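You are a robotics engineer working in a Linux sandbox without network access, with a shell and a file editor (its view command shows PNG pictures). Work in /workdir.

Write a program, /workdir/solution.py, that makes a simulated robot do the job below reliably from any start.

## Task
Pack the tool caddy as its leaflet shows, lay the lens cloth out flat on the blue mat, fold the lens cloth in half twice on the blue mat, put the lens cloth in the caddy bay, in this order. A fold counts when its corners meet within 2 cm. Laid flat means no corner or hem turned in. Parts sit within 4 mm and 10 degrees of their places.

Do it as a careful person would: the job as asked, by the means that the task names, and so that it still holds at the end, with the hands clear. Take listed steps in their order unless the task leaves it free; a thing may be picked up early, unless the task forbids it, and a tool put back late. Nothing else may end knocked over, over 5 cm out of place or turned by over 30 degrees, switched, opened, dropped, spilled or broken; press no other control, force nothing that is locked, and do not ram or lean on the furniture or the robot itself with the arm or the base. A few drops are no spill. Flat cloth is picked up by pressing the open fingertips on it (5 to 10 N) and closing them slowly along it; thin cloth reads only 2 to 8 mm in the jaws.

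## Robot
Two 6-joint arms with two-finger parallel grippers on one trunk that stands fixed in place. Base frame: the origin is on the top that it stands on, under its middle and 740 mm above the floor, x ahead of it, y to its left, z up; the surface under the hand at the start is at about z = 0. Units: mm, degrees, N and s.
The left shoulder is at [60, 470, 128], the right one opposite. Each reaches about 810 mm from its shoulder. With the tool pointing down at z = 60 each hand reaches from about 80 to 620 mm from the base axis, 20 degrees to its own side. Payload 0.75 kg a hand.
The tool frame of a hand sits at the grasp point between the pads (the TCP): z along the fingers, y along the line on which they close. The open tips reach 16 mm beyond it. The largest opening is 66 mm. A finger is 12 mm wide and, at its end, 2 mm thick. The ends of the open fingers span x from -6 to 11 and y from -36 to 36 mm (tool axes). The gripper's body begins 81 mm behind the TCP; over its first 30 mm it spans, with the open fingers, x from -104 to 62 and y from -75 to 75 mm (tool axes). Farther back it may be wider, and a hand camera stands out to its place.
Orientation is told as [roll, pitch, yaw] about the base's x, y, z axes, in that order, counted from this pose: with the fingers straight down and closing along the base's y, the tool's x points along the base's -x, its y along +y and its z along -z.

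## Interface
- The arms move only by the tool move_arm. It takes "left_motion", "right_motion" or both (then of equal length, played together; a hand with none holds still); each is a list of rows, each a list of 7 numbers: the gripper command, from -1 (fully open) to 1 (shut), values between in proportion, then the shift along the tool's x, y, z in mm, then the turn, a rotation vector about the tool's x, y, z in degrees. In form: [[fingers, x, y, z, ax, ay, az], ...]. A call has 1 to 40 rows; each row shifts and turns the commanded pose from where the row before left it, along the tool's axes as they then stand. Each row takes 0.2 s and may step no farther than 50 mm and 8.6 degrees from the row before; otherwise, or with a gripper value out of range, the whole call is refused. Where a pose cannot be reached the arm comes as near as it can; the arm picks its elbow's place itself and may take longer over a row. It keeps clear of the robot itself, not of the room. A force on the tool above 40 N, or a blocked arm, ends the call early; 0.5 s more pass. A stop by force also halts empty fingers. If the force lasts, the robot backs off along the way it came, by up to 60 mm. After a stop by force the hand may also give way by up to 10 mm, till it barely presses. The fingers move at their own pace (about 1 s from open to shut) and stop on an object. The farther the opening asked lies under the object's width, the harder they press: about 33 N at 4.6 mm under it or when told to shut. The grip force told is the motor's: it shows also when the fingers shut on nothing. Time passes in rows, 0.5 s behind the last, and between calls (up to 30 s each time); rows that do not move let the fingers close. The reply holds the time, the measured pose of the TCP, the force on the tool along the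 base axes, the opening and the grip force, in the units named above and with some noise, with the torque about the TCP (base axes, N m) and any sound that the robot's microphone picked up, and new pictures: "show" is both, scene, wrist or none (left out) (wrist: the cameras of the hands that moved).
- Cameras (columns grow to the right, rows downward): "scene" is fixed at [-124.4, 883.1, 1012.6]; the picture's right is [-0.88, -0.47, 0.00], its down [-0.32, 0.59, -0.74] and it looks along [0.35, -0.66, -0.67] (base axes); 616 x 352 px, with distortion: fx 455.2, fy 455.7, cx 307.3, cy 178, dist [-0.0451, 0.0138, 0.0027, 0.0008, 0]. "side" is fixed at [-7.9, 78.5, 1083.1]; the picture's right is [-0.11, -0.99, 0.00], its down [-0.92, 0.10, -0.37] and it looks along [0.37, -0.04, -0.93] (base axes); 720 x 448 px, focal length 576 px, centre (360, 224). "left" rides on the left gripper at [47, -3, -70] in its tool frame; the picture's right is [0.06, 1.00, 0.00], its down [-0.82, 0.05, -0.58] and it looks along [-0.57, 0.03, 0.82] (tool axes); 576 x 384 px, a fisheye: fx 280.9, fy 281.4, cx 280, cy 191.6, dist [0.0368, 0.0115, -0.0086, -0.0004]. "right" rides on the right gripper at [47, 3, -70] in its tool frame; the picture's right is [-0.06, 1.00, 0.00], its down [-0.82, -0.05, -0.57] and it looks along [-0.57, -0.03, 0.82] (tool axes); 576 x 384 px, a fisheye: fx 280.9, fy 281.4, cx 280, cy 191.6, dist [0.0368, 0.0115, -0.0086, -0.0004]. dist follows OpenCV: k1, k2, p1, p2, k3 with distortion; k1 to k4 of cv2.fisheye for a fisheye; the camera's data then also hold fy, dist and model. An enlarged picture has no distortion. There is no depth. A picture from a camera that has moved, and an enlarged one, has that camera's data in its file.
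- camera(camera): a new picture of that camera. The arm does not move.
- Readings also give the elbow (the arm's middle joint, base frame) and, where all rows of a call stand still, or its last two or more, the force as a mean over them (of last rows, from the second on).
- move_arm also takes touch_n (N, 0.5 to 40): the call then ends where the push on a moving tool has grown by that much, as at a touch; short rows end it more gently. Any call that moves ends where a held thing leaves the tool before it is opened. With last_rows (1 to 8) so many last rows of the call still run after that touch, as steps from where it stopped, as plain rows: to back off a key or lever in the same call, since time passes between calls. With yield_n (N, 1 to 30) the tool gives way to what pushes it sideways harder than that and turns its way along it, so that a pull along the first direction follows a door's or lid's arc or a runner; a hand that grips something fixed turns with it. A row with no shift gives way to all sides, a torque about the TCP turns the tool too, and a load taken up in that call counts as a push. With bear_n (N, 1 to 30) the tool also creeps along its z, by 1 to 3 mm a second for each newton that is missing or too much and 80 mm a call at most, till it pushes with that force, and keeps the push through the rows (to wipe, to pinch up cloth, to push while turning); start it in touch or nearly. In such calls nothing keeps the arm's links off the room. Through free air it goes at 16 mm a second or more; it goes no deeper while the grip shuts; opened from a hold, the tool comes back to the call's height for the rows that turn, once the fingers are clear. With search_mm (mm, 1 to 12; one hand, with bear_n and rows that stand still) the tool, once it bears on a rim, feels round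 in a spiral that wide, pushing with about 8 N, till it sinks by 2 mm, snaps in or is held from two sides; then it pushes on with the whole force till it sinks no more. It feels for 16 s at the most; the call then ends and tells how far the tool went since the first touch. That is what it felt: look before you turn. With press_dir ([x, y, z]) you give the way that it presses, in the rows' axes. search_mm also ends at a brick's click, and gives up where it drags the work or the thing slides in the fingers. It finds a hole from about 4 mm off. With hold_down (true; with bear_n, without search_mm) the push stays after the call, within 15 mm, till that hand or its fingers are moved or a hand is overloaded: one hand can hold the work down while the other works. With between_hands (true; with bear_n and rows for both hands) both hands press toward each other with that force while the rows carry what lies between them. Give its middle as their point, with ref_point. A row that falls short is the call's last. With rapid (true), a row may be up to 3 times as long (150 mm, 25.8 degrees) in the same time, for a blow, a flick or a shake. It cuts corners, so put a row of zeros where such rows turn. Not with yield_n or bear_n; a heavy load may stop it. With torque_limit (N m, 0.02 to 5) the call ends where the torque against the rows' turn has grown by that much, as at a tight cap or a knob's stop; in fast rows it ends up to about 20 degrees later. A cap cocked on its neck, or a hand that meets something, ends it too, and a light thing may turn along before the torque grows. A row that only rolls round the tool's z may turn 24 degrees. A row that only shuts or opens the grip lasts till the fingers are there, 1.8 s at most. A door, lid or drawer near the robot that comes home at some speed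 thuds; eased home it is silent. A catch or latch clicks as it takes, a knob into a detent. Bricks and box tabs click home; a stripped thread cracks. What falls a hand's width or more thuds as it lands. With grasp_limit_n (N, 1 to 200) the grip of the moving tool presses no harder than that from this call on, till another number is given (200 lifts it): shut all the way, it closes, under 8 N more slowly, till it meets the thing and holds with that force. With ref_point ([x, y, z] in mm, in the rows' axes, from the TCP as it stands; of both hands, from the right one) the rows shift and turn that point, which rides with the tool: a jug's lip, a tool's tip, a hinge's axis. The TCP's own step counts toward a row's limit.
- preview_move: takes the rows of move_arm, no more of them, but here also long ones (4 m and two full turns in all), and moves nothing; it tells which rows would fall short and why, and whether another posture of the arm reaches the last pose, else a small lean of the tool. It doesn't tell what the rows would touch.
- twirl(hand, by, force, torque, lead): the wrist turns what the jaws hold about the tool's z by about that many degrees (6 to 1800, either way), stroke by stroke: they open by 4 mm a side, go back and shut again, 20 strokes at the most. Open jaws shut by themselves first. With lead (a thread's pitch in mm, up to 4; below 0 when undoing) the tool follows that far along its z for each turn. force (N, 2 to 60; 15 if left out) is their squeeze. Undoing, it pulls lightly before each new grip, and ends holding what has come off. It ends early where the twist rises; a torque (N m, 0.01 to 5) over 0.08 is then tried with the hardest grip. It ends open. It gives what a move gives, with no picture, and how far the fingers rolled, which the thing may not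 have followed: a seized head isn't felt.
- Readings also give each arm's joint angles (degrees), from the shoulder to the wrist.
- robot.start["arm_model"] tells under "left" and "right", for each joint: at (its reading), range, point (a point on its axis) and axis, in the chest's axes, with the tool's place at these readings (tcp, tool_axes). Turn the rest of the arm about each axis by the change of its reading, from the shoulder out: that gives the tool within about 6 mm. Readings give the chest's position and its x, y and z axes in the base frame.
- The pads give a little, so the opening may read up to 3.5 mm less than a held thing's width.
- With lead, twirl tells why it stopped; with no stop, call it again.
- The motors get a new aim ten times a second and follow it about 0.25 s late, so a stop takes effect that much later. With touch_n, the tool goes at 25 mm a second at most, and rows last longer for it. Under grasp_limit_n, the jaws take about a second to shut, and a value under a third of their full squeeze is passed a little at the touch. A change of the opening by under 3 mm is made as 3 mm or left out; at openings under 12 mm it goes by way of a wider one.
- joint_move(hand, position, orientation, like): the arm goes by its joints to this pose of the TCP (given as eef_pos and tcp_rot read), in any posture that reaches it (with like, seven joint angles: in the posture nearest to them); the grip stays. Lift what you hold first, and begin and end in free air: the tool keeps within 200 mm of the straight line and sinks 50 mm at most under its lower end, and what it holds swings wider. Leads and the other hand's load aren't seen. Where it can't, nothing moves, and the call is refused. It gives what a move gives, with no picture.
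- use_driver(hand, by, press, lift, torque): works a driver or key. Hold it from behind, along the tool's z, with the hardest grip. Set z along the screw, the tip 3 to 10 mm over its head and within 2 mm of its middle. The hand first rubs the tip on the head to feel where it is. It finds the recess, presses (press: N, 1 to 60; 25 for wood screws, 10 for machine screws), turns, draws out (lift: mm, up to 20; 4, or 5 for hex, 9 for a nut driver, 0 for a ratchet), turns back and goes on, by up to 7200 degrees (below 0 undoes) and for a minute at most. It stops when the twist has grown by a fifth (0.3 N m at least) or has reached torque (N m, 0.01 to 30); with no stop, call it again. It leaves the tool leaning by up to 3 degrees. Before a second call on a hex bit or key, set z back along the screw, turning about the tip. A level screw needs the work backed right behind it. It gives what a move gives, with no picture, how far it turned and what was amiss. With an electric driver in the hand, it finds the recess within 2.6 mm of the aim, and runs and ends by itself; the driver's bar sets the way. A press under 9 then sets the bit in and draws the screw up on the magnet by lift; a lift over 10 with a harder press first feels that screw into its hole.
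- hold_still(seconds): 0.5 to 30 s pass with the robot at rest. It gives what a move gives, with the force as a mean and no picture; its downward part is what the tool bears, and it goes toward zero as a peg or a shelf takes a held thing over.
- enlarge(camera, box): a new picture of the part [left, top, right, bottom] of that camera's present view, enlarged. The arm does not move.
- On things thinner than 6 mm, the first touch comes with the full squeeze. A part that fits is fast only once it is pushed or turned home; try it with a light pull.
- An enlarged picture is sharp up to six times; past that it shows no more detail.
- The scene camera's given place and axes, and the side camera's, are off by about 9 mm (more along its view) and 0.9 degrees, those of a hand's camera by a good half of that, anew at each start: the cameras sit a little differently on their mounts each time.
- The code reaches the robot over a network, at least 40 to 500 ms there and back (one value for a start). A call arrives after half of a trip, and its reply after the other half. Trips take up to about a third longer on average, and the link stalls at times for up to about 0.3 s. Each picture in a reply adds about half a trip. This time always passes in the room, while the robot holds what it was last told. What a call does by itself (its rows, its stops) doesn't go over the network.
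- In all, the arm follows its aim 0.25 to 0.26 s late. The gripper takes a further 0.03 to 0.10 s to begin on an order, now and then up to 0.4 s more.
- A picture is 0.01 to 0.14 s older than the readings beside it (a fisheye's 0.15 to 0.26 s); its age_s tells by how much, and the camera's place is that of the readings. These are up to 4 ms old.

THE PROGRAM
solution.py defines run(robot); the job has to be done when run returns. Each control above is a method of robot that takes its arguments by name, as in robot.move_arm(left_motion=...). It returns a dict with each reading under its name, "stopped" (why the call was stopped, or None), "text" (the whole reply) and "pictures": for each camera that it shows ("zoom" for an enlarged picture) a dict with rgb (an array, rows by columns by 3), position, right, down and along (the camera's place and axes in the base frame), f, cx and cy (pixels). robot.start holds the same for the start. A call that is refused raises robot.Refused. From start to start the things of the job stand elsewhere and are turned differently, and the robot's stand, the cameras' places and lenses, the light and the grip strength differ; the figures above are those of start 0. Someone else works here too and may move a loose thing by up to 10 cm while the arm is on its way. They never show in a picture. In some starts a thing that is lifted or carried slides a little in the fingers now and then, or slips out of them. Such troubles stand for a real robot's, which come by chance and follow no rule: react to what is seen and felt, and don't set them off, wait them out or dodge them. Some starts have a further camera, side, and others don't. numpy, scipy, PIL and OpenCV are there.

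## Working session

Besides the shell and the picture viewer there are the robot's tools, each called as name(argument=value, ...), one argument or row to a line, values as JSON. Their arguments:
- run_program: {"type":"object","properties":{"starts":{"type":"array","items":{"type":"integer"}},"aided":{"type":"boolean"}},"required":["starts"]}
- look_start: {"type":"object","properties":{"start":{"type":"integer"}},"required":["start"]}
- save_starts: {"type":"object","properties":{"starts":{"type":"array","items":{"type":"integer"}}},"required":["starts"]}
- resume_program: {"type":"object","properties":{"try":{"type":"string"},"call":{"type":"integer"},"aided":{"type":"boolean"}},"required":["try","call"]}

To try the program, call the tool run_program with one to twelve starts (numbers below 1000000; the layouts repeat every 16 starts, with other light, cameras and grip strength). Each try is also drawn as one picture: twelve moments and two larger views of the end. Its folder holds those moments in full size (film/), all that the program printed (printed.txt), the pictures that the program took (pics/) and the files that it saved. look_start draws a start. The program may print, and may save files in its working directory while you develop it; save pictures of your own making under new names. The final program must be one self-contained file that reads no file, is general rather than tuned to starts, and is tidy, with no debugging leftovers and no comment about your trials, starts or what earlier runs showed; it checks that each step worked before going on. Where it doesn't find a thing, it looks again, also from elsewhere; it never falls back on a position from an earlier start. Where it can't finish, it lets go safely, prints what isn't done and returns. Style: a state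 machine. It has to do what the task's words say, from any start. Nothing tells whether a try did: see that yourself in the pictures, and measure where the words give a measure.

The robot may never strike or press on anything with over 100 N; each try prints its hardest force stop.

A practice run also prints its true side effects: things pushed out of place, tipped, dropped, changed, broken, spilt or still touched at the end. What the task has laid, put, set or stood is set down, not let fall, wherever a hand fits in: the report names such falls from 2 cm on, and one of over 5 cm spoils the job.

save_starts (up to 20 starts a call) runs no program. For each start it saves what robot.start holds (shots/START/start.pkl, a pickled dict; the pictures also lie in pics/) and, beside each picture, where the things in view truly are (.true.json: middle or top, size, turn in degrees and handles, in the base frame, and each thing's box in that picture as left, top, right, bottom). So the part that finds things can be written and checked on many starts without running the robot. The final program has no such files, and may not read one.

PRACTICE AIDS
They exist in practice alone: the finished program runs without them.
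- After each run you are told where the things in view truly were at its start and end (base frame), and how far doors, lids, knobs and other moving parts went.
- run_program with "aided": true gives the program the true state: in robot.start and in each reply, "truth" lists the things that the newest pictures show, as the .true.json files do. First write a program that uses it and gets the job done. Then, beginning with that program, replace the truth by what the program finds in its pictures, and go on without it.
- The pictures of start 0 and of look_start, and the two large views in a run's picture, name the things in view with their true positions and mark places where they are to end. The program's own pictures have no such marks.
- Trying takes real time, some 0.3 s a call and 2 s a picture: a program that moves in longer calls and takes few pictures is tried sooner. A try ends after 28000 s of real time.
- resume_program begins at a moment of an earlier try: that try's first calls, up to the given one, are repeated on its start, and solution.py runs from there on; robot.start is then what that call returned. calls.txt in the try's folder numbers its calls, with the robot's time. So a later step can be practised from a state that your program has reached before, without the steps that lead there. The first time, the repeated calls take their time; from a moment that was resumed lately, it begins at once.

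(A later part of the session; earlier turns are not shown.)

run_program(
  starts=[0,1,2,3,4,5,6,7,10,11,12,14],
  aided=true,
)

```text
start 0: the program ran to its end; ended at 594 s after 203 calls; force stops 0; side effects: none; picture: runs/023_start0/film.png
truly, at the start (base frame, mm): solder pump middle [511.0, -397.0, 11.0], turned 91.0 degrees; tip pack middle [489.0, -264.0, 17.0], turned 170.0 degrees; pocket multimeter middle [224.0, -276.0, 15.0], turned -86.0 degrees; meter battery middle [436.0, -285.0, 24.0], turned -5.0 degrees; meter battery middle [322.0, -268.0, 24.0], turned 44.0 degrees; flux bottle middle [621.0, -468.0, 39.0], turned 178.0 degrees; solder spool middle [91.0, -232.0, 15.0], turned -4.0 degrees; tip cleaner middle [152.0, -346.0, 14.0], turned 83.0 degrees; wire spool middle [394.0, -521.0, 17.0], turned -64.0 degrees; wire spool middle [547.0, -254.0, 17.0], turned -142.0 degrees; lens cloth middle [325.0, -440.0, 11.0], its own corners [[203.0, -391.0, 1.0], [212.0, -504.0, 1.0], [451.0, -471.0, 1.0], [439.0, -394.0, 1.0]], 42% lying open; blue mat top [370.0, 190.0, 2.0], turned -90.0 degrees; caddy bay top [482.0, -90.0, 7.0], turned -90.0 degrees; diode box middle [380.0, 395.0, 11.0], turned -86.0 degrees; brown mailer right inner wall middle [320.0, 478.0, 2.0], turned to 0.0 degrees (shut 90.0, open 0.0); brown mailer right back ear middle [402.0, 551.0, 2.0], turned to 0.0 degrees (shut 90.0, open 0.0)
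truly, at the end (base frame, mm): solder pump middle [240.0, -68.0, 23.0], turned -90.0 degrees; tip pack middle [240.0, -166.0, 29.0], turned 90.0 degrees; pocket multimeter middle [294.0, -38.0, 27.0], turned -90.0 degrees; meter battery middle [295.0, -131.0, 36.0], turned 90.0 degrees; meter battery middle [294.0, -101.0, 36.0], turned 90.0 degrees; flux bottle middle [294.0, -169.0, 51.0], turned -132.0 degrees; solder spool middle [361.0, -16.0, 27.0], turned -35.0 degrees; tip cleaner middle [361.0, -70.0, 26.0], turned 73.0 degrees; wire spool middle [363.0, -118.0, 29.0], turned -14.0 degrees; wire spool middle [362.0, -166.0, 29.0], turned -153.0 degrees; lens cloth middle [263.0, -326.0, 3.0], its own corners [[159.0, -193.0, 1.0], [142.0, -427.0, 4.0], [383.0, -408.0, 4.0], [393.0, -252.0, 4.0]], 84% lying open; blue mat top [370.0, 190.0, 2.0], turned -90.0 degrees; caddy bay top [482.0, -90.0, 7.0], turned -90.0 degrees; relay box middle [270.0, 395.0, 11.0], turned -90.0 degrees; brown mailer right inner wall middle [320.0, 478.0, 2.0], turned to 0.0 degrees (shut 90.0, open 0.0); diode box middle [380.0, 395.0, 11.0], turned -86.0 degrees
truly, parts that move: brown mailer right inner wall turns from 90 (shut) to 0 (open) degrees: 0 at the start, 0 to 0 on the way, 0 at the end; brown mailer right back ear turns from 90 (shut) to 0 (open) degrees: 0 at the start, 0 to 0 on the way, 0 at the end
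FAILED the cloth's corners are out of reach
{'multimeter*': 2} 594

start 1: the program ran to its end; ended at 1240 s after 247 calls; force stops 0; side effects: none; picture: runs/023_start1/film.png
truly, at the start (base frame, mm): solder pump middle [423.0, -408.0, 11.0], turned -97.0 degrees; tip pack middle [538.0, -457.0, 17.0], turned 162.0 degrees; pocket multimeter middle [241.0, -380.0, 15.0], turned -46.0 degrees; meter battery middle [639.0, -443.0, 24.0], turned -21.0 degrees; meter battery middle [577.0, -504.0, 24.0], turned -34.0 degrees; flux bottle middle [545.0, -391.0, 39.0], turned -72.0 degrees; solder spool middle [342.0, -369.0, 15.0], turned 3.0 degrees; tip cleaner middle [347.0, -437.0, 14.0], turned 28.0 degrees; wire spool middle [484.0, -615.0, 17.0], turned 62.0 degrees; wire spool middle [668.0, -599.0, 17.0], turned -53.0 degrees; lens cloth middle [302.0, -583.0, 9.0], its own corners [[179.0, -535.0, 1.0], [191.0, -646.0, 1.0], [429.0, -610.0, 1.0], [415.0, -529.0, 1.0]], 42% lying open; blue mat top [370.0, 90.0, 2.0], turned -90.0 degrees; caddy bay top [482.0, -190.0, 7.0], turned -90.0 degrees; brown mailer right back ear middle [401.0, 452.0, 2.0], turned to 0.0 degrees (shut 90.0, open 0.0); brown mailer right outer wall middle [320.0, 443.0, 2.0], turned to -0.0 degrees (shut 90.0, open 0.0); brown mailer right lid wing middle [485.0, 462.0, 2.0], turned to 0.0 degrees (shut 90.0, open 0.0)
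truly, at the end (base frame, mm): solder pump middle [238.0, -167.0, 23.0], turned -90.0 degrees; tip pack middle [239.0, -268.0, 29.0], turned -90.0 degrees; pocket multimeter middle [293.0, -139.0, 27.0], turned -90.0 degrees; meter battery middle [293.0, -200.0, 36.0], turned -90.0 degrees; meter battery middle [294.0, -232.0, 36.0], turned 90.0 degrees; flux bottle middle [295.0, -268.0, 51.0], turned -22.0 degrees; solder spool middle [362.0, -114.0, 27.0], turned 34.0 degrees; tip cleaner middle [362.0, -169.0, 26.0], turned 57.0 degrees; wire spool middle [361.0, -220.0, 29.0], turned 133.0 degrees; wire spool middle [363.0, -267.0, 29.0], turned -2.0 degrees; lens cloth middle [304.0, -574.0, 7.0], its own corners [[188.0, -494.0, 1.0], [191.0, -646.0, 1.0], [428.0, -610.0, 1.0], [424.0, -527.0, 2.0]], 51% lying open; blue mat top [370.0, 90.0, 2.0], turned -90.0 degrees; caddy bay top [482.0, -190.0, 7.0], turned -90.0 degrees; tool caddy middle [392.0, -190.0, 14.0], turned -90.0 degrees; brown mailer right outer wall middle [320.0, 443.0, 2.0], turned to -0.0 degrees (shut 90.0, open 0.0); brown mailer right wall top middle [320.0, 410.0, 2.0], turned to 0.0 degrees (shut 90.0, open 0.0)
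truly, parts that move: brown mailer right back ear turns from 90 (shut) to 0 (open) degrees: 0 at the start, 0 to 0 on the way, 0 at the end; brown mailer right outer wall turns from 90 (shut) to 0 (open) degrees: -0 at the start, -0 to -0 on the way, -0 at the end; brown mailer right lid wing turns from 90 (shut) to 0 (open) degrees: 0 at the start, 0 to 0 on the way, 0 at the end; brown mailer right wall top turns from 90 (shut) to 0 (open) degrees: 0 at the start, 0 to 0 on the way, 0 at the end; brown mailer right inner wall turns from 90 (shut) to 0 (open) degrees: 0 at the start, 0 to 0 on the way, 0 at the end
FAILED the cloth could not be brought within reach of both hands
{'fetch': 4} 1239

start 2: the program ran to its end; ended at 760 s after 195 calls; force stops 0; side effects: none; picture: runs/023_start2/film.png
truly, at the start (base frame, mm): solder pump middle [672.0, -514.0, 11.0], turned -151.0 degrees; tip pack middle [537.0, -615.0, 17.0], turned -52.0 degrees; pocket multimeter middle [335.0, -388.0, 15.0], turned -175.0 degrees; meter battery middle [278.0, -461.0, 24.0], turned -153.0 degrees; meter battery middle [532.0, -348.0, 24.0], turned -49.0 degrees; flux bottle middle [455.0, -382.0, 39.0], turned 19.0 degrees; solder spool middle [510.0, -482.0, 15.0], turned 141.0 degrees; tip cleaner middle [68.0, -244.0, 14.0], turned 169.0 degrees; wire spool middle [421.0, -461.0, 17.0], turned 30.0 degrees; wire spool middle [499.0, -559.0, 17.0], turned -15.0 degrees; lens cloth middle [309.0, -583.0, 11.0], its own corners [[191.0, -524.0, 1.0], [191.0, -637.0, 1.0], [432.0, -622.0, 1.0], [426.0, -541.0, 1.0]], 42% lying open; blue mat top [370.0, 90.0, 2.0], turned -90.0 degrees; caddy bay top [482.0, -190.0, 7.0], turned -90.0 degrees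; tool caddy middle [392.0, -190.0, 14.0], turned -90.0 degrees; relay box middle [270.0, 295.0, 11.0], turned -90.0 degrees; diode box middle [380.0, 295.0, 11.0], turned -86.0 degrees
truly, at the end (base frame, mm): solder pump middle [238.0, -168.0, 23.0], turned -90.0 degrees; tip pack middle [239.0, -266.0, 29.0], turned -90.0 degrees; pocket multimeter middle [294.0, -138.0, 27.0], turned -90.0 degrees; meter battery middle [294.0, -231.0, 36.0], turned -90.0 degrees; meter battery middle [293.0, -201.0, 36.0], turned -90.0 degrees; flux bottle middle [294.0, -269.0, 51.0], turned 49.0 degrees; solder spool middle [362.0, -116.0, 27.0], turned -169.0 degrees; tip cleaner middle [361.0, -170.0, 26.0], turned 118.0 degrees; wire spool middle [362.0, -219.0, 29.0], turned 80.0 degrees; wire spool middle [361.0, -268.0, 29.0], turned 35.0 degrees; lens cloth middle [309.0, -583.0, 11.0], its own corners [[191.0, -524.0, 1.0], [191.0, -637.0, 1.0], [432.0, -622.0, 1.0], [426.0, -541.0, 1.0]], 42% lying open; blue mat top [370.0, 90.0, 2.0], turned -90.0 degrees; caddy bay top [482.0, -190.0, 7.0], turned -90.0 degrees; tool caddy middle [392.0, -190.0, 14.0], turned -90.0 degrees; brown mailer right outer wall middle [320.0, 442.0, 2.0], turned to -0.0 degrees (shut 90.0, open 0.0); brown mailer right wall top middle [320.0, 410.0, 2.0], turned to 0.0 degrees (shut 90.0, open 0.0)
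truly, parts that move: brown mailer right outer wall turns from 90 (shut) to 0 (open) degrees: -0 at the start, -0 to -0 on the way, -0 at the end; brown mailer right wall top turns from 90 (shut) to 0 (open) degrees: 0 at the start, 0 to 0 on the way, 0 at the end; brown mailer right inner wall turns from 90 (shut) to 0 (open) degrees: 0 at the start, 0 to 0 on the way, 0 at the end; brown mailer right front ear turns from 90 (shut) to 0 (open) degrees: -0 at the start, -0 to -0 on the way, -0 at the end
FAILED the cloth is not where it was put
{'survey': 2, 'multimeter': 2} 760

start 3: the program did not end by itself; ended at 583 s after 182 calls; force stops 0; side effects: none; picture: runs/023_start3/film.png
truly, at the start (base frame, mm): solder pump middle [458.0, -351.0, 11.0], turned -91.0 degrees; tip pack middle [428.0, -565.0, 17.0], turned 172.0 degrees; pocket multimeter middle [121.0, -300.0, 15.0], turned -65.0 degrees; meter battery middle [501.0, -455.0, 24.0], turned 43.0 degrees; meter battery middle [531.0, -319.0, 24.0], turned -20.0 degrees; flux bottle middle [398.0, -382.0, 39.0], turned 126.0 degrees; solder spool middle [323.0, -344.0, 15.0], turned 113.0 degrees; tip cleaner middle [507.0, -389.0, 14.0], turned 89.0 degrees; wire spool middle [353.0, -282.0, 17.0], turned -88.0 degrees; wire spool middle [652.0, -392.0, 17.0], turned 71.0 degrees; lens cloth middle [330.0, -523.0, 12.0], its own corners [[204.0, -484.0, 1.0], [224.0, -597.0, 1.0], [458.0, -540.0, 1.0], [439.0, -465.0, 1.0]], 42% lying open; blue mat top [370.0, 140.0, 2.0], turned -90.0 degrees; caddy bay top [482.0, -140.0, 7.0], turned -90.0 degrees; brown mailer right back ear middle [401.0, 502.0, 2.0], turned to 0.0 degrees (shut 90.0, open 0.0); brown mailer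 right wall top middle [320.0, 460.0, 2.0], turned to 0.0 degrees (shut 90.0, open 0.0); brown mailer right outer wall middle [320.0, 493.0, 2.0], turned to -0.0 degrees (shut 90.0, open 0.0)
truly, at the end (base frame, mm): solder pump middle [238.0, -117.0, 23.0], turned -90.0 degrees; tip pack middle [239.0, -217.0, 29.0], turned -90.0 degrees; pocket multimeter middle [294.0, -89.0, 27.0], turned -90.0 degrees; meter battery middle [293.0, -182.0, 36.0], turned 90.0 degrees; meter battery middle [294.0, -150.0, 36.0], turned 90.0 degrees; flux bottle middle [293.0, -219.0, 51.0], turned 156.0 degrees; solder spool middle [362.0, -65.0, 27.0], turned 144.0 degrees; tip cleaner middle [361.0, -120.0, 26.0], turned -147.0 degrees; wire spool middle [361.0, -169.0, 29.0], turned -78.0 degrees; wire spool middle [362.0, -217.0, 29.0], turned 121.0 degrees; lens cloth middle [330.0, -523.0, 11.0], its own corners [[205.0, -482.0, 1.0], [224.0, -597.0, 1.0], [458.0, -540.0, 1.0], [439.0, -465.0, 1.0]], 43% lying open; blue mat top [370.0, 140.0, 2.0], turned -90.0 degrees; caddy bay top [482.0, -140.0, 7.0], turned -90.0 degrees; brown mailer right inner wall middle [320.0, 428.0, 2.0], turned to 0.0 degrees (shut 90.0, open 0.0); brown mailer right wall top middle [320.0, 460.0, 2.0], turned to 0.0 degrees (shut 90.0, open 0.0); brown mailer right outer wall middle [320.0, 493.0, 2.0], turned to -0.0 degrees (shut 90.0, open 0.0)
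truly, parts that move: brown mailer right back ear turns from 90 (shut) to 0 (open) degrees: 0 at the start, 0 to 0 on the way, 0 at the end; brown mailer right wall top turns from 90 (shut) to 0 (open) degrees: 0 at the start, 0 to 0 on the way, 0 at the end; brown mailer right outer wall turns from 90 (shut) to 0 (open) degrees: -0 at the start, -0 to -0 on the way, -0 at the end; brown mailer right inner wall turns from 90 (shut) to 0 (open) degrees: 0 at the start, 0 to 0 on the way, 0 at the end

start 4: the program ran to its end; ended at 1317 s after 285 calls; force stops 0; side effects: none; picture: runs/023_start4/film.png
truly, at the start (base frame, mm): solder pump middle [493.0, -337.0, 11.0], turned -108.0 degrees; tip pack middle [680.0, -432.0, 17.0], turned -110.0 degrees; pocket multimeter middle [138.0, -254.0, 15.0], turned 172.0 degrees; meter battery middle [424.0, -335.0, 24.0], turned 77.0 degrees; meter battery middle [663.0, -506.0, 24.0], turned 47.0 degrees; flux bottle middle [621.0, -559.0, 39.0], turned -159.0 degrees; solder spool middle [341.0, -307.0, 15.0], turned -98.0 degrees; tip cleaner middle [235.0, -310.0, 14.0], turned 118.0 degrees; wire spool middle [517.0, -540.0, 17.0], turned -167.0 degrees; wire spool middle [473.0, -475.0, 17.0], turned -99.0 degrees; lens cloth middle [300.0, -533.0, 11.0], its own corners [[177.0, -484.0, 1.0], [188.0, -598.0, 1.0], [426.0, -560.0, 1.0], [413.0, -481.0, 1.0]], 42% lying open; blue mat top [370.0, 140.0, 2.0], turned -90.0 degrees; caddy bay top [482.0, -140.0, 7.0], turned -90.0 degrees; tool caddy middle [392.0, -140.0, 14.0], turned -90.0 degrees; relay box middle [270.0, 345.0, 11.0], turned -90.0 degrees; diode box middle [380.0, 345.0, 11.0], turned -86.0 degrees
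truly, at the end (base frame, mm): solder pump middle [238.0, -118.0, 23.0], turned -90.0 degrees; tip pack middle [240.0, -216.0, 29.0], turned -90.0 degrees; pocket multimeter middle [294.0, -88.0, 27.0], turned -90.0 degrees; meter battery middle [295.0, -180.0, 36.0], turned 90.0 degrees; meter battery middle [294.0, -150.0, 36.0], turned 90.0 degrees; flux bottle middle [295.0, -219.0, 51.0], turned -109.0 degrees; solder spool middle [361.0, -66.0, 27.0], turned -68.0 degrees; tip cleaner middle [362.0, -119.0, 26.0], turned 134.0 degrees; wire spool middle [362.0, -169.0, 29.0], turned -117.0 degrees; wire spool middle [363.0, -217.0, 29.0], turned -51.0 degrees; lens cloth middle [299.0, -534.0, 7.0], its own corners [[177.0, -484.0, 1.0], [187.0, -598.0, 1.0], [426.0, -564.0, 1.0], [411.0, -477.0, 1.0]], 43% lying open; blue mat top [370.0, 140.0, 2.0], turned -90.0 degrees; caddy bay top [482.0, -140.0, 7.0], turned -90.0 degrees; tool caddy middle [392.0, -140.0, 14.0], turned -90.0 degrees; brown mailer right inner wall middle [320.0, 428.0, 2.0], turned to 0.0 degrees (shut 90.0, open 0.0); brown mailer right wall top middle [320.0, 460.0, 2.0], turned to 0.0 degrees (shut 90.0, open 0.0)
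truly, parts that move: brown mailer right inner wall turns from 90 (shut) to 0 (open) degrees: 0 at the start, 0 to 0 on the way, 0 at the end; brown mailer right wall top turns from 90 (shut) to 0 (open) degrees: 0 at the start, 0 to 0 on the way, 0 at the end; brown mailer right outer wall turns from 90 (shut) to 0 (open) degrees: -0 at the start, -0 to -0 on the way, -0 at the end
FAILED the cloth could not be brought within reach of both hands
{'survey': 2, 'red spool': 2, 'solder pump*': 2, 'fetch': 4} 1316

start 5: the program ran to its end; ended at 664 s after 200 calls; force stops 0; side effects: none; picture: runs/023_start5/film.png
truly, at the start (base frame, mm): solder pump middle [439.0, -313.0, 11.0], turned -93.0 degrees; tip pack middle [446.0, -495.0, 17.0], turned -10.0 degrees; pocket multimeter middle [310.0, -254.0, 15.0], turned -165.0 degrees; meter battery middle [184.0, -344.0, 24.0], turned -108.0 degrees; meter battery middle [538.0, -531.0, 24.0], turned 104.0 degrees; flux bottle middle [673.0, -387.0, 39.0], turned -160.0 degrees; solder spool middle [126.0, -315.0, 15.0], turned 118.0 degrees; tip cleaner middle [507.0, -291.0, 14.0], turned -162.0 degrees; wire spool middle [527.0, -421.0, 17.0], turned -87.0 degrees; wire spool middle [576.0, -388.0, 17.0], turned 83.0 degrees; lens cloth middle [298.0, -471.0, 12.0], its own corners [[179.0, -413.0, 1.0], [181.0, -527.0, 1.0], [422.0, -507.0, 1.0], [414.0, -428.0, 1.0]], 42% lying open; blue mat top [370.0, 190.0, 2.0], turned -90.0 degrees; caddy bay top [482.0, -90.0, 7.0], turned -90.0 degrees; diode box middle [380.0, 395.0, 11.0], turned -86.0 degrees; brown mailer right inner wall middle [320.0, 478.0, 2.0], turned to 0.0 degrees (shut 90.0, open 0.0); brown mailer right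 back ear middle [402.0, 551.0, 2.0], turned to 0.0 degrees (shut 90.0, open 0.0)
truly, at the end (base frame, mm): solder pump middle [239.0, -68.0, 23.0], turned -90.0 degrees; tip pack middle [239.0, -168.0, 29.0], turned 90.0 degrees; pocket multimeter middle [294.0, -38.0, 27.0], turned -90.0 degrees; meter battery middle [293.0, -101.0, 36.0], turned -91.0 degrees; meter battery middle [294.0, -132.0, 36.0], turned -90.0 degrees; flux bottle middle [294.0, -169.0, 51.0], turned -110.0 degrees; solder spool middle [362.0, -15.0, 27.0], turned 108.0 degrees; tip cleaner middle [363.0, -68.0, 26.0], turned -130.0 degrees; wire spool middle [362.0, -119.0, 29.0], turned 3.0 degrees; wire spool middle [362.0, -166.0, 29.0], turned 133.0 degrees; lens cloth middle [298.0, -471.0, 9.0], its own corners [[182.0, -408.0, 1.0], [181.0, -528.0, 1.0], [421.0, -507.0, 1.0], [414.0, -428.0, 1.0]], 43% lying open; blue mat top [370.0, 190.0, 2.0], turned -90.0 degrees; caddy bay top [482.0, -90.0, 7.0], turned -90.0 degrees; relay box middle [270.0, 395.0, 11.0], turned -90.0 degrees; brown mailer right inner wall middle [320.0, 478.0, 2.0], turned to 0.0 degrees (shut 90.0, open 0.0); diode box middle [380.0, 395.0, 11.0], turned -86.0 degrees
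truly, parts that move: brown mailer right inner wall turns from 90 (shut) to 0 (open) degrees: 0 at the start, 0 to 0 on the way, 0 at the end; brown mailer right back ear turns from 90 (shut) to 0 (open) degrees: 0 at the start, 0 to 0 on the way, 0 at the end
FAILED the cloth could not be brought within reach of both hands
{'fetch': 4} 663

start 6: the program ran to its end; ended at 959 s after 210 calls; force stops 0; side effects: none; picture: runs/023_start6/film.png
truly, at the start (base frame, mm): solder pump middle [428.0, -392.0, 11.0], turned 4.0 degrees; tip pack middle [570.0, -544.0, 17.0], turned -81.0 degrees; pocket multimeter middle [75.0, -260.0, 15.0], turned -152.0 degrees; meter battery middle [547.0, -495.0, 24.0], turned -94.0 degrees; meter battery middle [462.0, -331.0, 24.0], turned 77.0 degrees; flux bottle middle [492.0, -504.0, 39.0], turned -119.0 degrees; solder spool middle [250.0, -359.0, 15.0], turned 111.0 degrees; tip cleaner middle [645.0, -440.0, 14.0], turned 8.0 degrees; wire spool middle [361.0, -333.0, 17.0], turned -117.0 degrees; wire spool middle [706.0, -495.0, 17.0], turned 53.0 degrees; lens cloth middle [325.0, -540.0, 11.0], its own corners [[203.0, -491.0, 1.0], [212.0, -603.0, 1.0], [452.0, -571.0, 1.0], [439.0, -493.0, 1.0]], 42% lying open; blue mat top [370.0, 90.0, 2.0], turned -90.0 degrees; caddy bay top [482.0, -190.0, 7.0], turned -90.0 degrees; tool caddy middle [392.0, -190.0, 14.0], turned -90.0 degrees; relay box middle [270.0, 295.0, 11.0], turned -90.0 degrees; diode box middle [380.0, 295.0, 11.0], turned -86.0 degrees
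truly, at the end (base frame, mm): solder pump middle [239.0, -165.0, 23.0], turned -90.0 degrees; tip pack middle [239.0, -266.0, 29.0], turned -90.0 degrees; pocket multimeter middle [294.0, -138.0, 27.0], turned -90.0 degrees; meter battery middle [293.0, -200.0, 36.0], turned -90.0 degrees; meter battery middle [293.0, -231.0, 36.0], turned 90.0 degrees; flux bottle middle [293.0, -268.0, 51.0], turned -70.0 degrees; solder spool middle [361.0, -115.0, 27.0], turned 141.0 degrees; tip cleaner middle [362.0, -168.0, 26.0], turned 57.0 degrees; wire spool middle [361.0, -218.0, 29.0], turned -107.0 degrees; wire spool middle [360.0, -266.0, 29.0], turned 99.0 degrees; lens cloth middle [220.0, -355.0, 6.0], its own corners [[189.0, -212.0, 1.0], [81.0, -410.0, 4.0], [319.0, -460.0, 4.0], [340.0, -301.0, 4.0]], 70% lying open; blue mat top [370.0, 90.0, 2.0], turned -90.0 degrees; caddy bay top [482.0, -190.0, 7.0], turned -90.0 degrees; tool caddy middle [392.0, -189.0, 14.0], turned -90.0 degrees; brown mailer right outer wall middle [320.0, 443.0, 2.0], turned to -0.0 degrees (shut 90.0, open 0.0); brown mailer right wall top middle [320.0, 410.0, 2.0], turned to 0.0 degrees (shut 90.0, open 0.0)
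truly, parts that move: brown mailer right outer wall turns from 90 (shut) to 0 (open) degrees: -0 at the start, -0 to -0 on the way, -0 at the end; brown mailer right wall top turns from 90 (shut) to 0 (open) degrees: 0 at the start, 0 to 0 on the way, 0 at the end; brown mailer right inner wall turns from 90 (shut) to 0 (open) degrees: 0 at the start, 0 to 0 on the way, 0 at the end
FAILED the cloth's corners are out of reach
{'survey': 2, 'black spool': 2, 'fetch': 2} 959

start 7: the program ran to its end; ended at 784 s after 226 calls; force stops 0; side effects: none; picture: runs/023_start7/film.png
truly, at the start (base frame, mm): solder pump middle [439.0, -334.0, 11.0], turned 82.0 degrees; tip pack middle [306.0, -396.0, 17.0], turned 36.0 degrees; pocket multimeter middle [261.0, -314.0, 15.0], turned -94.0 degrees; meter battery middle [509.0, -326.0, 24.0], turned 45.0 degrees; meter battery middle [357.0, -298.0, 24.0], turned 82.0 degrees; flux bottle middle [641.0, -431.0, 39.0], turned 127.0 degrees; solder spool middle [94.0, -228.0, 15.0], turned 65.0 degrees; tip cleaner middle [370.0, -390.0, 14.0], turned 106.0 degrees; wire spool middle [550.0, -503.0, 17.0], turned -24.0 degrees; wire spool middle [115.0, -356.0, 17.0], turned 94.0 degrees; lens cloth middle [378.0, -514.0, 11.0], its own corners [[261.0, -452.0, 1.0], [260.0, -566.0, 1.0], [501.0, -552.0, 1.0], [495.0, -473.0, 1.0]], 42% lying open; blue mat top [370.0, 140.0, 2.0], turned -90.0 degrees; caddy bay top [482.0, -140.0, 7.0], turned -90.0 degrees; tool caddy middle [392.0, -140.0, 14.0], turned -90.0 degrees; relay box middle [270.0, 345.0, 11.0], turned -90.0 degrees; diode box middle [380.0, 345.0, 11.0], turned -86.0 degrees
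truly, at the end (base frame, mm): solder pump middle [238.0, -109.0, 23.0], turned -92.0 degrees; tip pack middle [233.0, -209.0, 29.0], turned 88.0 degrees; pocket multimeter middle [293.0, -83.0, 27.0], turned -92.0 degrees; meter battery middle [290.0, -145.0, 36.0], turned 88.0 degrees; meter battery middle [289.0, -175.0, 36.0], turned 88.0 degrees; flux bottle middle [289.0, -213.0, 51.0], turned 176.0 degrees; solder spool middle [361.0, -62.0, 27.0], turned 33.0 degrees; tip cleaner middle [359.0, -116.0, 26.0], turned 134.0 degrees; wire spool middle [358.0, -166.0, 29.0], turned 24.0 degrees; wire spool middle [356.0, -214.0, 29.0], turned 62.0 degrees; lens cloth middle [284.0, -371.0, 2.0], its own corners [[170.0, -234.0, 1.0], [157.0, -473.0, 4.0], [396.0, -496.0, 5.0], [410.0, -273.0, 4.0]], 95% lying open; blue mat top [370.0, 140.0, 2.0], turned -90.0 degrees; caddy bay top [479.0, -140.0, 7.0], turned -92.0 degrees; tool caddy middle [389.0, -137.0, 14.0], turned -92.0 degrees; brown mailer right inner wall middle [320.0, 428.0, 2.0], turned to 0.0 degrees (shut 90.0, open 0.0); brown mailer right wall top middle [320.0, 460.0, 2.0], turned to 0.0 degrees (shut 90.0, open 0.0)
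truly, parts that move: brown mailer right inner wall turns from 90 (shut) to 0 (open) degrees: 0 at the start, 0 to 0 on the way, 0 at the end; brown mailer right wall top turns from 90 (shut) to 0 (open) degrees: 0 at the start, 0 to 0 on the way, 0 at the end; brown mailer right outer wall turns from 90 (shut) to 0 (open) degrees: -0 at the start, -0 to -0 on the way, -0 at the end
FAILED the cloth's corners are out of reach
{'black spool': 6} 784

start 10: the program did not end by itself; ended at 578 s after 181 calls; force stops 0; side effects: none; picture: runs/023_start10/film.png
truly, at the start (base frame, mm): solder pump middle [454.0, -391.0, 11.0], turned -110.0 degrees; tip pack middle [676.0, -612.0, 17.0], turned -11.0 degrees; pocket multimeter middle [246.0, -396.0, 15.0], turned -95.0 degrees; meter battery middle [545.0, -490.0, 24.0], turned -90.0 degrees; meter battery middle [504.0, -570.0, 24.0], turned 35.0 degrees; flux bottle middle [529.0, -356.0, 39.0], turned 111.0 degrees; solder spool middle [171.0, -322.0, 15.0], turned -121.0 degrees; tip cleaner middle [320.0, -366.0, 14.0], turned -164.0 degrees; wire spool middle [383.0, -432.0, 17.0], turned -123.0 degrees; wire spool middle [643.0, -500.0, 17.0], turned -51.0 degrees; lens cloth middle [322.0, -588.0, 11.0], its own corners [[198.0, -543.0, 1.0], [211.0, -655.0, 1.0], [449.0, -612.0, 1.0], [433.0, -534.0, 1.0]], 42% lying open; blue mat top [370.0, 90.0, 2.0], turned -90.0 degrees; caddy bay top [482.0, -190.0, 7.0], turned -90.0 degrees; brown mailer right back ear middle [402.0, 451.0, 2.0], turned to 0.0 degrees (shut 90.0, open 0.0); brown mailer right outer wall middle [320.0, 442.0, 2.0], turned to -0.0 degrees (shut 90.0, open 0.0); brown mailer right lid wing middle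 [485.0, 462.0, 2.0], turned to 0.0 degrees (shut 90.0, open 0.0)
truly, at the end (base frame, mm): solder pump middle [240.0, -167.0, 23.0], turned -90.0 degrees; tip pack middle [239.0, -268.0, 29.0], turned 90.0 degrees; pocket multimeter middle [293.0, -139.0, 27.0], turned -90.0 degrees; meter battery middle [294.0, -232.0, 36.0], turned -90.0 degrees; meter battery middle [295.0, -200.0, 36.0], turned 90.0 degrees; flux bottle middle [294.0, -269.0, 51.0], turned 140.0 degrees; solder spool middle [362.0, -116.0, 27.0], turned -131.0 degrees; tip cleaner middle [362.0, -169.0, 26.0], turned -153.0 degrees; wire spool middle [363.0, -219.0, 29.0], turned -73.0 degrees; wire spool middle [362.0, -267.0, 29.0], turned -22.0 degrees; lens cloth middle [322.0, -588.0, 11.0], its own corners [[198.0, -543.0, 1.0], [211.0, -655.0, 1.0], [449.0, -612.0, 1.0], [433.0, -534.0, 1.0]], 42% lying open; blue mat top [370.0, 90.0, 2.0], turned -90.0 degrees; caddy bay top [482.0, -190.0, 7.0], turned -90.0 degrees; brown mailer right outer wall middle [320.0, 442.0, 2.0], turned to -0.0 degrees (shut 90.0, open 0.0); brown mailer right wall top middle [320.0, 410.0, 2.0], turned to 0.0 degrees (shut 90.0, open 0.0); brown mailer right inner wall middle [320.0, 378.0, 2.0], turned to 0.0 degrees (shut 90.0, open 0.0)
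truly, parts that move: brown mailer right back ear turns from 90 (shut) to 0 (open) degrees: 0 at the start, 0 to 0 on the way, 0 at the end; brown mailer right outer wall turns from 90 (shut) to 0 (open) degrees: -0 at the start, -0 to -0 on the way, -0 at the end; brown mailer right lid wing turns from 90 (shut) to 0 (open) degrees: 0 at the start, 0 to 0 on the way, 0 at the end; brown mailer right wall top turns from 90 (shut) to 0 (open) degrees: 0 at the start, 0 to 0 on the way, 0 at the end; brown mailer right inner wall turns from 90 (shut) to 0 (open) degrees: 0 at the start, 0 to 0 on the way, 0 at the end

start 11: the program ran to its end; ended at 388 s after 147 calls; force stops 0; side effects: none; picture: runs/023_start11/film.png
truly, at the start (base frame, mm): solder pump middle [515.0, -421.0, 11.0], turned -103.0 degrees; tip pack middle [507.0, -288.0, 17.0], turned 39.0 degrees; pocket multimeter middle [235.0, -405.0, 15.0], turned -176.0 degrees; meter battery middle [461.0, -546.0, 24.0], turned 19.0 degrees; meter battery middle [437.0, -305.0, 24.0], turned -179.0 degrees; flux bottle middle [627.0, -496.0, 39.0], turned 161.0 degrees; solder spool middle [362.0, -303.0, 15.0], turned 58.0 degrees; tip cleaner middle [428.0, -408.0, 14.0], turned -114.0 degrees; wire spool middle [698.0, -419.0, 17.0], turned 56.0 degrees; wire spool middle [146.0, -327.0, 17.0], turned 158.0 degrees; lens cloth middle [325.0, -490.0, 11.0], its own corners [[203.0, -441.0, 1.0], [212.0, -553.0, 1.0], [451.0, -521.0, 1.0], [439.0, -443.0, 1.0]], 42% lying open; blue mat top [370.0, 140.0, 2.0], turned -90.0 degrees; caddy bay top [482.0, -140.0, 7.0], turned -90.0 degrees; brown mailer right back ear middle [401.0, 502.0, 2.0], turned to 0.0 degrees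 (shut 90.0, open 0.0); brown mailer right wall top middle [320.0, 460.0, 2.0], turned to 0.0 degrees (shut 90.0, open 0.0); brown mailer right outer wall middle [320.0, 493.0, 2.0], turned to -0.0 degrees (shut 90.0, open 0.0)
truly, at the end (base frame, mm): solder pump middle [515.0, -421.0, 11.0], turned -103.0 degrees; tip pack middle [507.0, -288.0, 17.0], turned 39.0 degrees; pocket multimeter middle [235.0, -405.0, 15.0], turned -176.0 degrees; meter battery middle [461.0, -546.0, 24.0], turned 19.0 degrees; meter battery middle [437.0, -305.0, 24.0], turned -179.0 degrees; flux bottle middle [295.0, -219.0, 51.0], turned -155.0 degrees; solder spool middle [362.0, -64.0, 27.0], turned 88.0 degrees; tip cleaner middle [362.0, -119.0, 26.0], turned -90.0 degrees; wire spool middle [362.0, -169.0, 29.0], turned 86.0 degrees; wire spool middle [362.0, -217.0, 29.0], turned 148.0 degrees; lens cloth middle [325.0, -490.0, 11.0], its own corners [[203.0, -441.0, 1.0], [212.0, -553.0, 1.0], [451.0, -521.0, 1.0], [439.0, -443.0, 1.0]], 42% lying open; blue mat top [370.0, 140.0, 2.0], turned -90.0 degrees; caddy bay top [482.0, -140.0, 7.0], turned -90.0 degrees; brown mailer right inner wall middle [320.0, 428.0, 2.0], turned to 0.0 degrees (shut 90.0, open 0.0); brown mailer right wall top middle [320.0, 460.0, 2.0], turned to 0.0 degrees (shut 90.0, open 0.0); brown mailer right outer wall middle [320.0, 493.0, 2.0], turned to -0.0 degrees (shut 90.0, open 0.0)
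truly, parts that move: brown mailer right back ear turns from 90 (shut) to 0 (open) degrees: 0 at the start, 0 to 0 on the way, 0 at the end; brown mailer right wall top turns from 90 (shut) to 0 (open) degrees: 0 at the start, 0 to 0 on the way, 0 at the end; brown mailer right outer wall turns from 90 (shut) to 0 (open) degrees: -0 at the start, -0 to -0 on the way, -0 at the end; brown mailer right inner wall turns from 90 (shut) to 0 (open) degrees: 0 at the start, 0 to 0 on the way, 0 at the end
FAILED the flux bottle does not go into its pocket
FAILED the cloth's corner is out of reach
{'flux bottle*': 7} 388

start 12: the program ran to its end; ended at 1224 s after 221 calls; force stops 0; side effects: none; picture: runs/023_start12/film.png
truly, at the start (base frame, mm): solder pump middle [542.0, -578.0, 11.0], turned 16.0 degrees; tip pack middle [547.0, -420.0, 17.0], turned 83.0 degrees; pocket multimeter middle [87.0, -278.0, 15.0], turned 59.0 degrees; meter battery middle [470.0, -421.0, 24.0], turned -86.0 degrees; meter battery middle [501.0, -354.0, 24.0], turned 104.0 degrees; flux bottle middle [258.0, -342.0, 39.0], turned -131.0 degrees; solder spool middle [408.0, -321.0, 15.0], turned 68.0 degrees; tip cleaner middle [233.0, -406.0, 14.0], turned -5.0 degrees; wire spool middle [524.0, -304.0, 17.0], turned 17.0 degrees; wire spool middle [327.0, -391.0, 17.0], turned -122.0 degrees; lens cloth middle [300.0, -511.0, 12.0], its own corners [[175.0, -471.0, 1.0], [192.0, -582.0, 1.0], [428.0, -531.0, 1.0], [410.0, -453.0, 1.0]], 42% lying open; blue mat top [370.0, 140.0, 2.0], turned -90.0 degrees; caddy bay top [482.0, -140.0, 7.0], turned -90.0 degrees; tool caddy middle [392.0, -140.0, 14.0], turned -90.0 degrees; relay box middle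 [270.0, 345.0, 11.0], turned -90.0 degrees; diode box middle [380.0, 345.0, 11.0], turned -86.0 degrees
truly, at the end (base frame, mm): solder pump middle [238.0, -118.0, 23.0], turned -90.0 degrees; tip pack middle [239.0, -218.0, 29.0], turned 91.0 degrees; pocket multimeter middle [294.0, -89.0, 27.0], turned -90.0 degrees; meter battery middle [294.0, -181.0, 36.0], turned -90.0 degrees; meter battery middle [294.0, -150.0, 36.0], turned 90.0 degrees; flux bottle middle [294.0, -219.0, 51.0], turned -117.0 degrees; solder spool middle [362.0, -64.0, 27.0], turned 97.0 degrees; tip cleaner middle [363.0, -118.0, 26.0], turned 25.0 degrees; wire spool middle [361.0, -170.0, 29.0], turned 71.0 degrees; wire spool middle [362.0, -217.0, 29.0], turned -93.0 degrees; lens cloth middle [300.0, -511.0, 12.0], its own corners [[175.0, -471.0, 1.0], [192.0, -582.0, 1.0], [428.0, -531.0, 1.0], [410.0, -453.0, 1.0]], 42% lying open; blue mat top [370.0, 140.0, 2.0], turned -90.0 degrees; caddy bay top [482.0, -140.0, 7.0], turned -90.0 degrees; tool caddy middle [392.0, -140.0, 14.0], turned -90.0 degrees; brown mailer right inner wall middle [320.0, 428.0, 2.0], turned to 0.0 degrees (shut 90.0, open 0.0); brown mailer right wall top middle [320.0, 460.0, 2.0], turned to 0.0 degrees (shut 90.0, open 0.0)
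truly, parts that move: brown mailer right inner wall turns from 90 (shut) to 0 (open) degrees: 0 at the start, 0 to 0 on the way, 0 at the end; brown mailer right wall top turns from 90 (shut) to 0 (open) degrees: 0 at the start, 0 to 0 on the way, 0 at the end; brown mailer right outer wall turns from 90 (shut) to 0 (open) degrees: -0 at the start, -0 to -0 on the way, -0 at the end
FAILED the cloth could not be brought within reach of both hands
{'survey': 2, 'red spool': 2, 'fetch': 4} 1223

start 14: the program ran to its end; ended at 1190 s after 236 calls; force stops 0; side effects: none; picture: runs/023_start14/film.png
truly, at the start (base frame, mm): solder pump middle [496.0, -362.0, 11.0], turned -86.0 degrees; tip pack middle [363.0, -299.0, 17.0], turned 78.0 degrees; pocket multimeter middle [131.0, -189.0, 15.0], turned -59.0 degrees; meter battery middle [634.0, -433.0, 24.0], turned -83.0 degrees; meter battery middle [579.0, -488.0, 24.0], turned -126.0 degrees; flux bottle middle [416.0, -305.0, 39.0], turned 49.0 degrees; solder spool middle [164.0, -296.0, 15.0], turned -92.0 degrees; tip cleaner middle [393.0, -405.0, 14.0], turned -141.0 degrees; wire spool middle [554.0, -356.0, 17.0], turned -2.0 degrees; wire spool middle [642.0, -568.0, 17.0], turned 12.0 degrees; lens cloth middle [301.0, -527.0, 11.0], its own corners [[187.0, -462.0, 1.0], [182.0, -575.0, 1.0], [423.0, -572.0, 1.0], [420.0, -494.0, 1.0]], 42% lying open; blue mat top [370.0, 140.0, 2.0], turned -90.0 degrees; caddy bay top [482.0, -140.0, 7.0], turned -90.0 degrees; brown mailer right back ear middle [402.0, 501.0, 2.0], turned to 0.0 degrees (shut 90.0, open 0.0); brown mailer right wall top middle [320.0, 460.0, 2.0], turned to 0.0 degrees (shut 90.0, open 0.0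); brown mailer right outer wall middle [320.0, 492.0, 2.0], turned to -0.0 degrees (shut 90.0, open 0.0)
truly, at the end (base frame, mm): solder pump middle [239.0, -117.0, 23.0], turned -90.0 degrees; tip pack middle [240.0, -216.0, 29.0], turned 90.0 degrees; pocket multimeter middle [295.0, -87.0, 27.0], turned -90.0 degrees; meter battery middle [294.0, -149.0, 36.0], turned -90.0 degrees; meter battery middle [294.0, -181.0, 36.0], turned -90.0 degrees; flux bottle middle [294.0, -220.0, 51.0], turned 78.0 degrees; solder spool middle [361.0, -65.0, 27.0], turned -103.0 degrees; tip cleaner middle [363.0, -118.0, 26.0], turned -111.0 degrees; wire spool middle [361.0, -169.0, 29.0], turned 50.0 degrees; wire spool middle [363.0, -216.0, 29.0], turned 62.0 degrees; lens cloth middle [301.0, -527.0, 11.0], its own corners [[187.0, -462.0, 1.0], [182.0, -575.0, 1.0], [423.0, -572.0, 1.0], [420.0, -494.0, 1.0]], 42% lying open; blue mat top [370.0, 140.0, 2.0], turned -90.0 degrees; caddy bay top [482.0, -140.0, 7.0], turned -90.0 degrees; tool caddy middle [392.0, -140.0, 14.0], turned -90.0 degrees; brown mailer right inner wall middle [320.0, 428.0, 2.0], turned to 0.0 degrees (shut 90.0, open 0.0); brown mailer right wall top middle [320.0, 460.0, 2.0], turned to 0.0 degrees (shut 90.0, open 0.0)
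truly, parts that move: brown mailer right back ear turns from 90 (shut) to 0 (open) degrees: 0 at the start, 0 to 0 on the way, 0 at the end; brown mailer right wall top turns from 90 (shut) to 0 (open) degrees: 0 at the start, 0 to 0 on the way, 0 at the end; brown mailer right outer wall turns from 90 (shut) to 0 (open) degrees: -0 at the start, -0 to -0 on the way, -0 at the end; brown mailer right inner wall turns from 90 (shut) to 0 (open) degrees: 0 at the start, 0 to 0 on the way, 0 at the end
FAILED the cloth could not be brought within reach of both hands
{'survey': 2, 'red spool': 2, 'fetch': 4} 1189
```

```bash
cd /workdir; for s in 0 1 3 4 5 6 7 10 12; do echo "== $s"; awk '/>> find/{f=1} f' runs/023_start$s/say.txt | grep -v "^\[[0-9]*\] >>" | cut -c1-210 | head -14; done; tail -3 runs/023_start3/printed.txt; ls runs/023_start3
```

```text
== 0
[193]   overview area 0.449 in view 1.00 | true 201,-391,1 209,-504,1 449,-473,1 437,-396,1 open 0.42 top 40
[193] << find  t=553 cpu=6.2
[193]   plan 0 [('r', -1, 0)]
[195]     lead r 227,-411,48 o35.7 F0,-1,0 | 201,-391,1 209,-504,1 449,-473,1 437,-396,1 open 0.42 top 40
[203]   overview area 0.881 in view 1.00 | true 159,-193,1 140,-427,4 381,-410,4 392,-254,4 open 0.84 top 16
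[203] << fetch  t=594 cpu=4.8
[203]   plan None False
[203]   why left 1 room room -40..-32 -40..-8 reach -40..40 -40..40 -40..40 -40..40 -40..40 -40..40 -40..40 -40..40 -40..40 -40..40
[203]   why left -1 room room 36..40 12..40 8..40 -40..40 -40..40 -40..40 -40..40 -40..40 -40..40 -40..40 -40..40 -40..40 -40..40
[203]   why pts 180,-204,1 196,-206,1 180,-204,46 196,-206,80 160,-132,250 145,276,250 195,276,205 285,276,140 366,276,70 409,276,28 434,276,10 428,276,10 428,276,5 509,275,5 504,275,45
[203]   why right 1 room -36..-12 -40..-16 -40..-12 -40..40 -4..40 -12..40 -40..40 -40..40 -8..40 -8..40 -12..40 -12..40 4..40 4..40
[203]   why right -1 room 16..36 20..36 16..40 -40..40 reach reach -40..40 -40..40 -40..12 -40..8 -40..40 -40..40 -40..0 -40..0
[203]   why pts 164,-413,1 180,-415,1 164,-413,46 180,-415,80 160,-337,250 145,70,250 195,70,205 285,70,140 365,70,70 408,70,28 433,70,10 427,70,10 427,70,5 508,69,5 503,69,45
[203] FAILED the cloth's corners are out of reach
== 1
[184]   overview area 0.449 in view 1.00 | true 181,-534,1 194,-645,1 432,-608,1 417,-527,1 open 0.42 top 31
[184] << find  t=530 cpu=4.7
[184]   plan 0 [('r', -1, 0)]
[186]     lead r 203,-554,48 o35.4 F1,-1,-2 | 181,-534,1 194,-645,1 432,-608,1 417,-527,1 open 0.42 top 31
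[188]   call move_arm stopped: OUT OF REACH
[205]   overview area 0.086 in view 0.52 | true 187,-511,1 194,-645,1 432,-608,1 421,-527,1 open 0.47 top 30
[205] << fetch  t=753 cpu=153.0
[205]   plan 0 [('r', -1, 0)]
[207]     lead r 213,-533,47 o35.4 F2,-1,-1 | 187,-511,1 194,-645,1 432,-608,1 421,-527,1 open 0.47 top 30
[209]   call move_arm stopped: OUT OF REACH
[226]   overview area 0.131 in view 0.54 | true 190,-493,1 194,-645,1 431,-608,1 426,-525,2 open 0.51 top 29
[226] << fetch  t=1001 cpu=156.5
[226]   plan 0 [('r', -1, 0)]
[228]     lead r 212,-518,47 o35.4 F2,-1,-2 | 190,-493,1 194,-645,1 431,-608,1 426,-525,2 open 0.51 top 29
== 3
[169]   overview area 0.443 in view 1.00 | true 209,-483,1 229,-596,1 463,-538,1 444,-463,1 open 0.42 top 41
[169] << find  t=504 cpu=4.7
[169]   plan 0 [('r', -1, 12)]
[171]     lead r 232,-503,50 o35.9 F2,1,0 | 209,-483,1 229,-596,1 463,-538,1 444,-463,1 open 0.42 top 41
[173]   call move_arm stopped: OUT OF REACH
== 4
[221]   overview area 0.454 in view 1.00 | true 175,-481,1 185,-595,1 424,-561,1 409,-474,1 open 0.43 top 31
[221] << find  t=607 cpu=9.8
[221]   plan 0 [('r', -1, 0)]
[223]   call move_arm stopped: OUT OF REACH
[223]     lead r 198,-502,54 o35.9 F-1,1,3 | 175,-481,1 185,-595,1 424,-561,1 409,-474,1 open 0.43 top 31
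[225]   call move_arm stopped: OUT OF REACH
[226]   call move_arm stopped: OUT OF REACH
[243]   overview area 0.260 in view 0.58 | true 175,-481,1 185,-595,1 424,-561,1 409,-474,1 open 0.43 top 31
[243] << fetch  t=832 cpu=156.7
[243]   plan 0 [('r', -1, 0)]
[245]     lead r 200,-502,45 o35.9 F1,-2,1 | 175,-481,1 185,-595,1 424,-561,1 409,-474,1 open 0.43 top 31
[246]   call move_arm stopped: OUT OF REACH
[247]   call move_arm stopped: OUT OF REACH
[264]   overview area 0.260 in view 0.58 | true 175,-481,1 185,-595,1 424,-561,1 409,-474,1 open 0.43 top 31
== 5
[173]   overview area 0.439 in view 1.00 | true 179,-410,1 182,-524,1 423,-503,1 414,-424,1 open 0.42 top 41
[173] << find  t=543 cpu=14.7
[173]   plan 0 [('r', -1, -24)]
[175]     lead r 201,-434,49 o36.0 F0,1,-1 | 179,-410,1 182,-524,1 423,-503,1 414,-424,1 open 0.42 top 41
[177]   call move_arm stopped: OUT OF REACH
[182]   overview area 0.457 in view 1.00 | true 182,-405,1 182,-525,1 422,-503,1 414,-424,1 open 0.43 top 41
[182] << fetch  t=582 cpu=5.0
[182]   plan 0 [('r', -1, -24)]
[184]     lead r 201,-429,48 o36.0 F-1,0,0 | 182,-405,1 182,-525,1 422,-503,1 414,-424,1 open 0.43 top 41
[185]   call move_arm stopped: OUT OF REACH
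[186]   call move_arm stopped: OUT OF REACH
[191]   overview area 0.457 in view 1.00 | true 182,-405,1 182,-525,1 422,-503,1 414,-424,1 open 0.43 top 41
[191] << fetch  t=622 cpu=5.4
[191]   plan 0 [('r', -1, -24)]
== 6
[167]   overview area 0.453 in view 1.00 | true 209,-490,1 218,-602,1 458,-568,1 445,-490,1 open 0.42 top 40
[167] << find  t=491 cpu=10.0
[167]   plan 0 [('r', -1, 16)]
[169]     lead r 230,-510,49 o35.6 F1,-1,0 | 209,-490,1 218,-602,1 458,-568,1 445,-490,1 open 0.42 top 40
[171]   call move_arm stopped: OUT OF REACH
[188]   overview area 0.222 in view 0.56 | true 211,-486,1 219,-602,1 457,-568,1 445,-491,1 open 0.42 top 40
[188] << fetch  t=709 cpu=150.2
[188]   plan 0 [('r', -1, 12)]
[190]     lead r 232,-507,48 o35.6 F-1,-1,0 | 211,-486,1 219,-602,1 457,-568,1 445,-491,1 open 0.42 top 40
[210]   overview area 0.813 in view 0.70 | true 193,-211,1 86,-409,4 325,-458,4 345,-299,4 open 0.70 top 31
[210] << fetch  t=959 cpu=159.5
[210]   plan None False
[210]   why left 1 reach reach reach -40..-24 reach reach -40..40 -40..40 -40..40 -40..40 -40..40 -40..40 -40..40 -40..40 -40..40
[210]   why left -1 reach reach reach 24..40 12..40 -40..40 -40..40 -40..40 -40..40 -40..40 -40..40 -40..40 -40..40 -40..40 -40..40
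== 7
[204]   overview area 0.440 in view 1.00 | true 265,-451,1 264,-565,1 505,-551,1 499,-472,1 open 0.42 top 41
[204] << find  t=554 cpu=16.2
[204]   plan 0 [('r', -1, 16)]
[206]     lead r 285,-476,49 o35.5 F-1,0,-2 | 265,-451,1 264,-565,1 505,-551,1 499,-472,1 open 0.42 top 41
[226]   overview area 1.070 in view 0.82 | true 173,-234,1 161,-473,4 400,-495,5 413,-272,4 open 0.95 top 13
[226] << fetch  t=784 cpu=154.8
[226]   plan None False
[226]   why left 1 reach reach reach -40..-24 reach -40..8 -40..40 -40..40 -40..40 -40..40 -40..40 -40..40 -40..40 -40..40 -40..40
[226]   why left -1 reach reach reach 24..40 16..40 -40..40 -40..40 -40..40 -40..40 -40..40 -40..40 -40..40 -40..40 -40..40 -40..40
[226]   why pts 194,-248,1 210,-248,1 194,-248,46 210,-248,80 160,-152,250 145,233,250 195,233,205 285,233,140 365,233,70 408,233,28 433,233,10 427,233,10 427,233,5 508,233,5 503,233,45
[226]   why right 1 room -36..40 -40..-40 -40..40 -40..40 -40..40 -40..40 -40..40 -40..40 -40..40 -40..40 -40..40 -40..40 -40..40 -12..40
[226]   why right -1 room -36..40 room -40..40 -40..40 reach -40..-16 -40..40 -40..40 -40..40 -40..40 -40..40 -40..40 -40..40 -40..40
[226]   why pts 186,-469,1 202,-470,1 186,-469,46 202,-470,80 160,-366,250 145,19,250 195,19,205 285,19,140 365,19,70 408,19,28 433,19,10 427,19,10 427,19,5 508,19,5 503,19,45
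[226] FAILED the cloth's corners are out of reach
== 10
[166]   overview area 0.443 in view 1.00 | true 193,-541,1 206,-653,1 444,-611,1 428,-533,1 open 0.42 top 41
[166] << find  t=474 cpu=9.6
[166]   plan 0 [('r', -1, 12)]
[168]     lead r 213,-562,48 o35.5 F-1,0,-1 | 193,-541,1 206,-653,1 444,-611,1 428,-533,1 open 0.42 top 41
[170]   call move_arm stopped: OUT OF REACH
== 12
[156]   overview area 0.444 in view 1.00 | true 176,-475,1 192,-586,1 429,-537,1 411,-459,1 open 0.42 top 40
[156] << find  t=508 cpu=4.9
[156]   plan 0 [('r', -1, -4)]
[158]   call move_arm stopped: OUT OF REACH
[158]     lead r 198,-494,56 o35.8 F0,0,2 | 176,-475,1 192,-586,1 429,-537,1 411,-459,1 open 0.42 top 40
[160]   call move_arm stopped: OUT OF REACH
[161]   call move_arm stopped: OUT OF REACH
[178]   overview area 0.312 in view 0.59 | true 176,-475,1 192,-586,1 429,-537,1 411,-459,1 open 0.42 top 40
[178] << fetch  t=731 cpu=151.6
[178]   plan 0 [('r', -1, 0)]
[180]     lead r 201,-496,51 o35.8 F-2,-1,1 | 176,-475,1 192,-586,1 429,-537,1 411,-459,1 open 0.42 top 40
[181]   call move_arm stopped: OUT OF REACH
[182]   call move_arm stopped: OUT OF REACH
[199]   overview area 0.311 in view 0.60 | true 176,-475,1 192,-586,1 429,-537,1 411,-459,1 open 0.42 top 40
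calls.txt
film
film.png
pics
printed.txt
say.txt
solution.py
```

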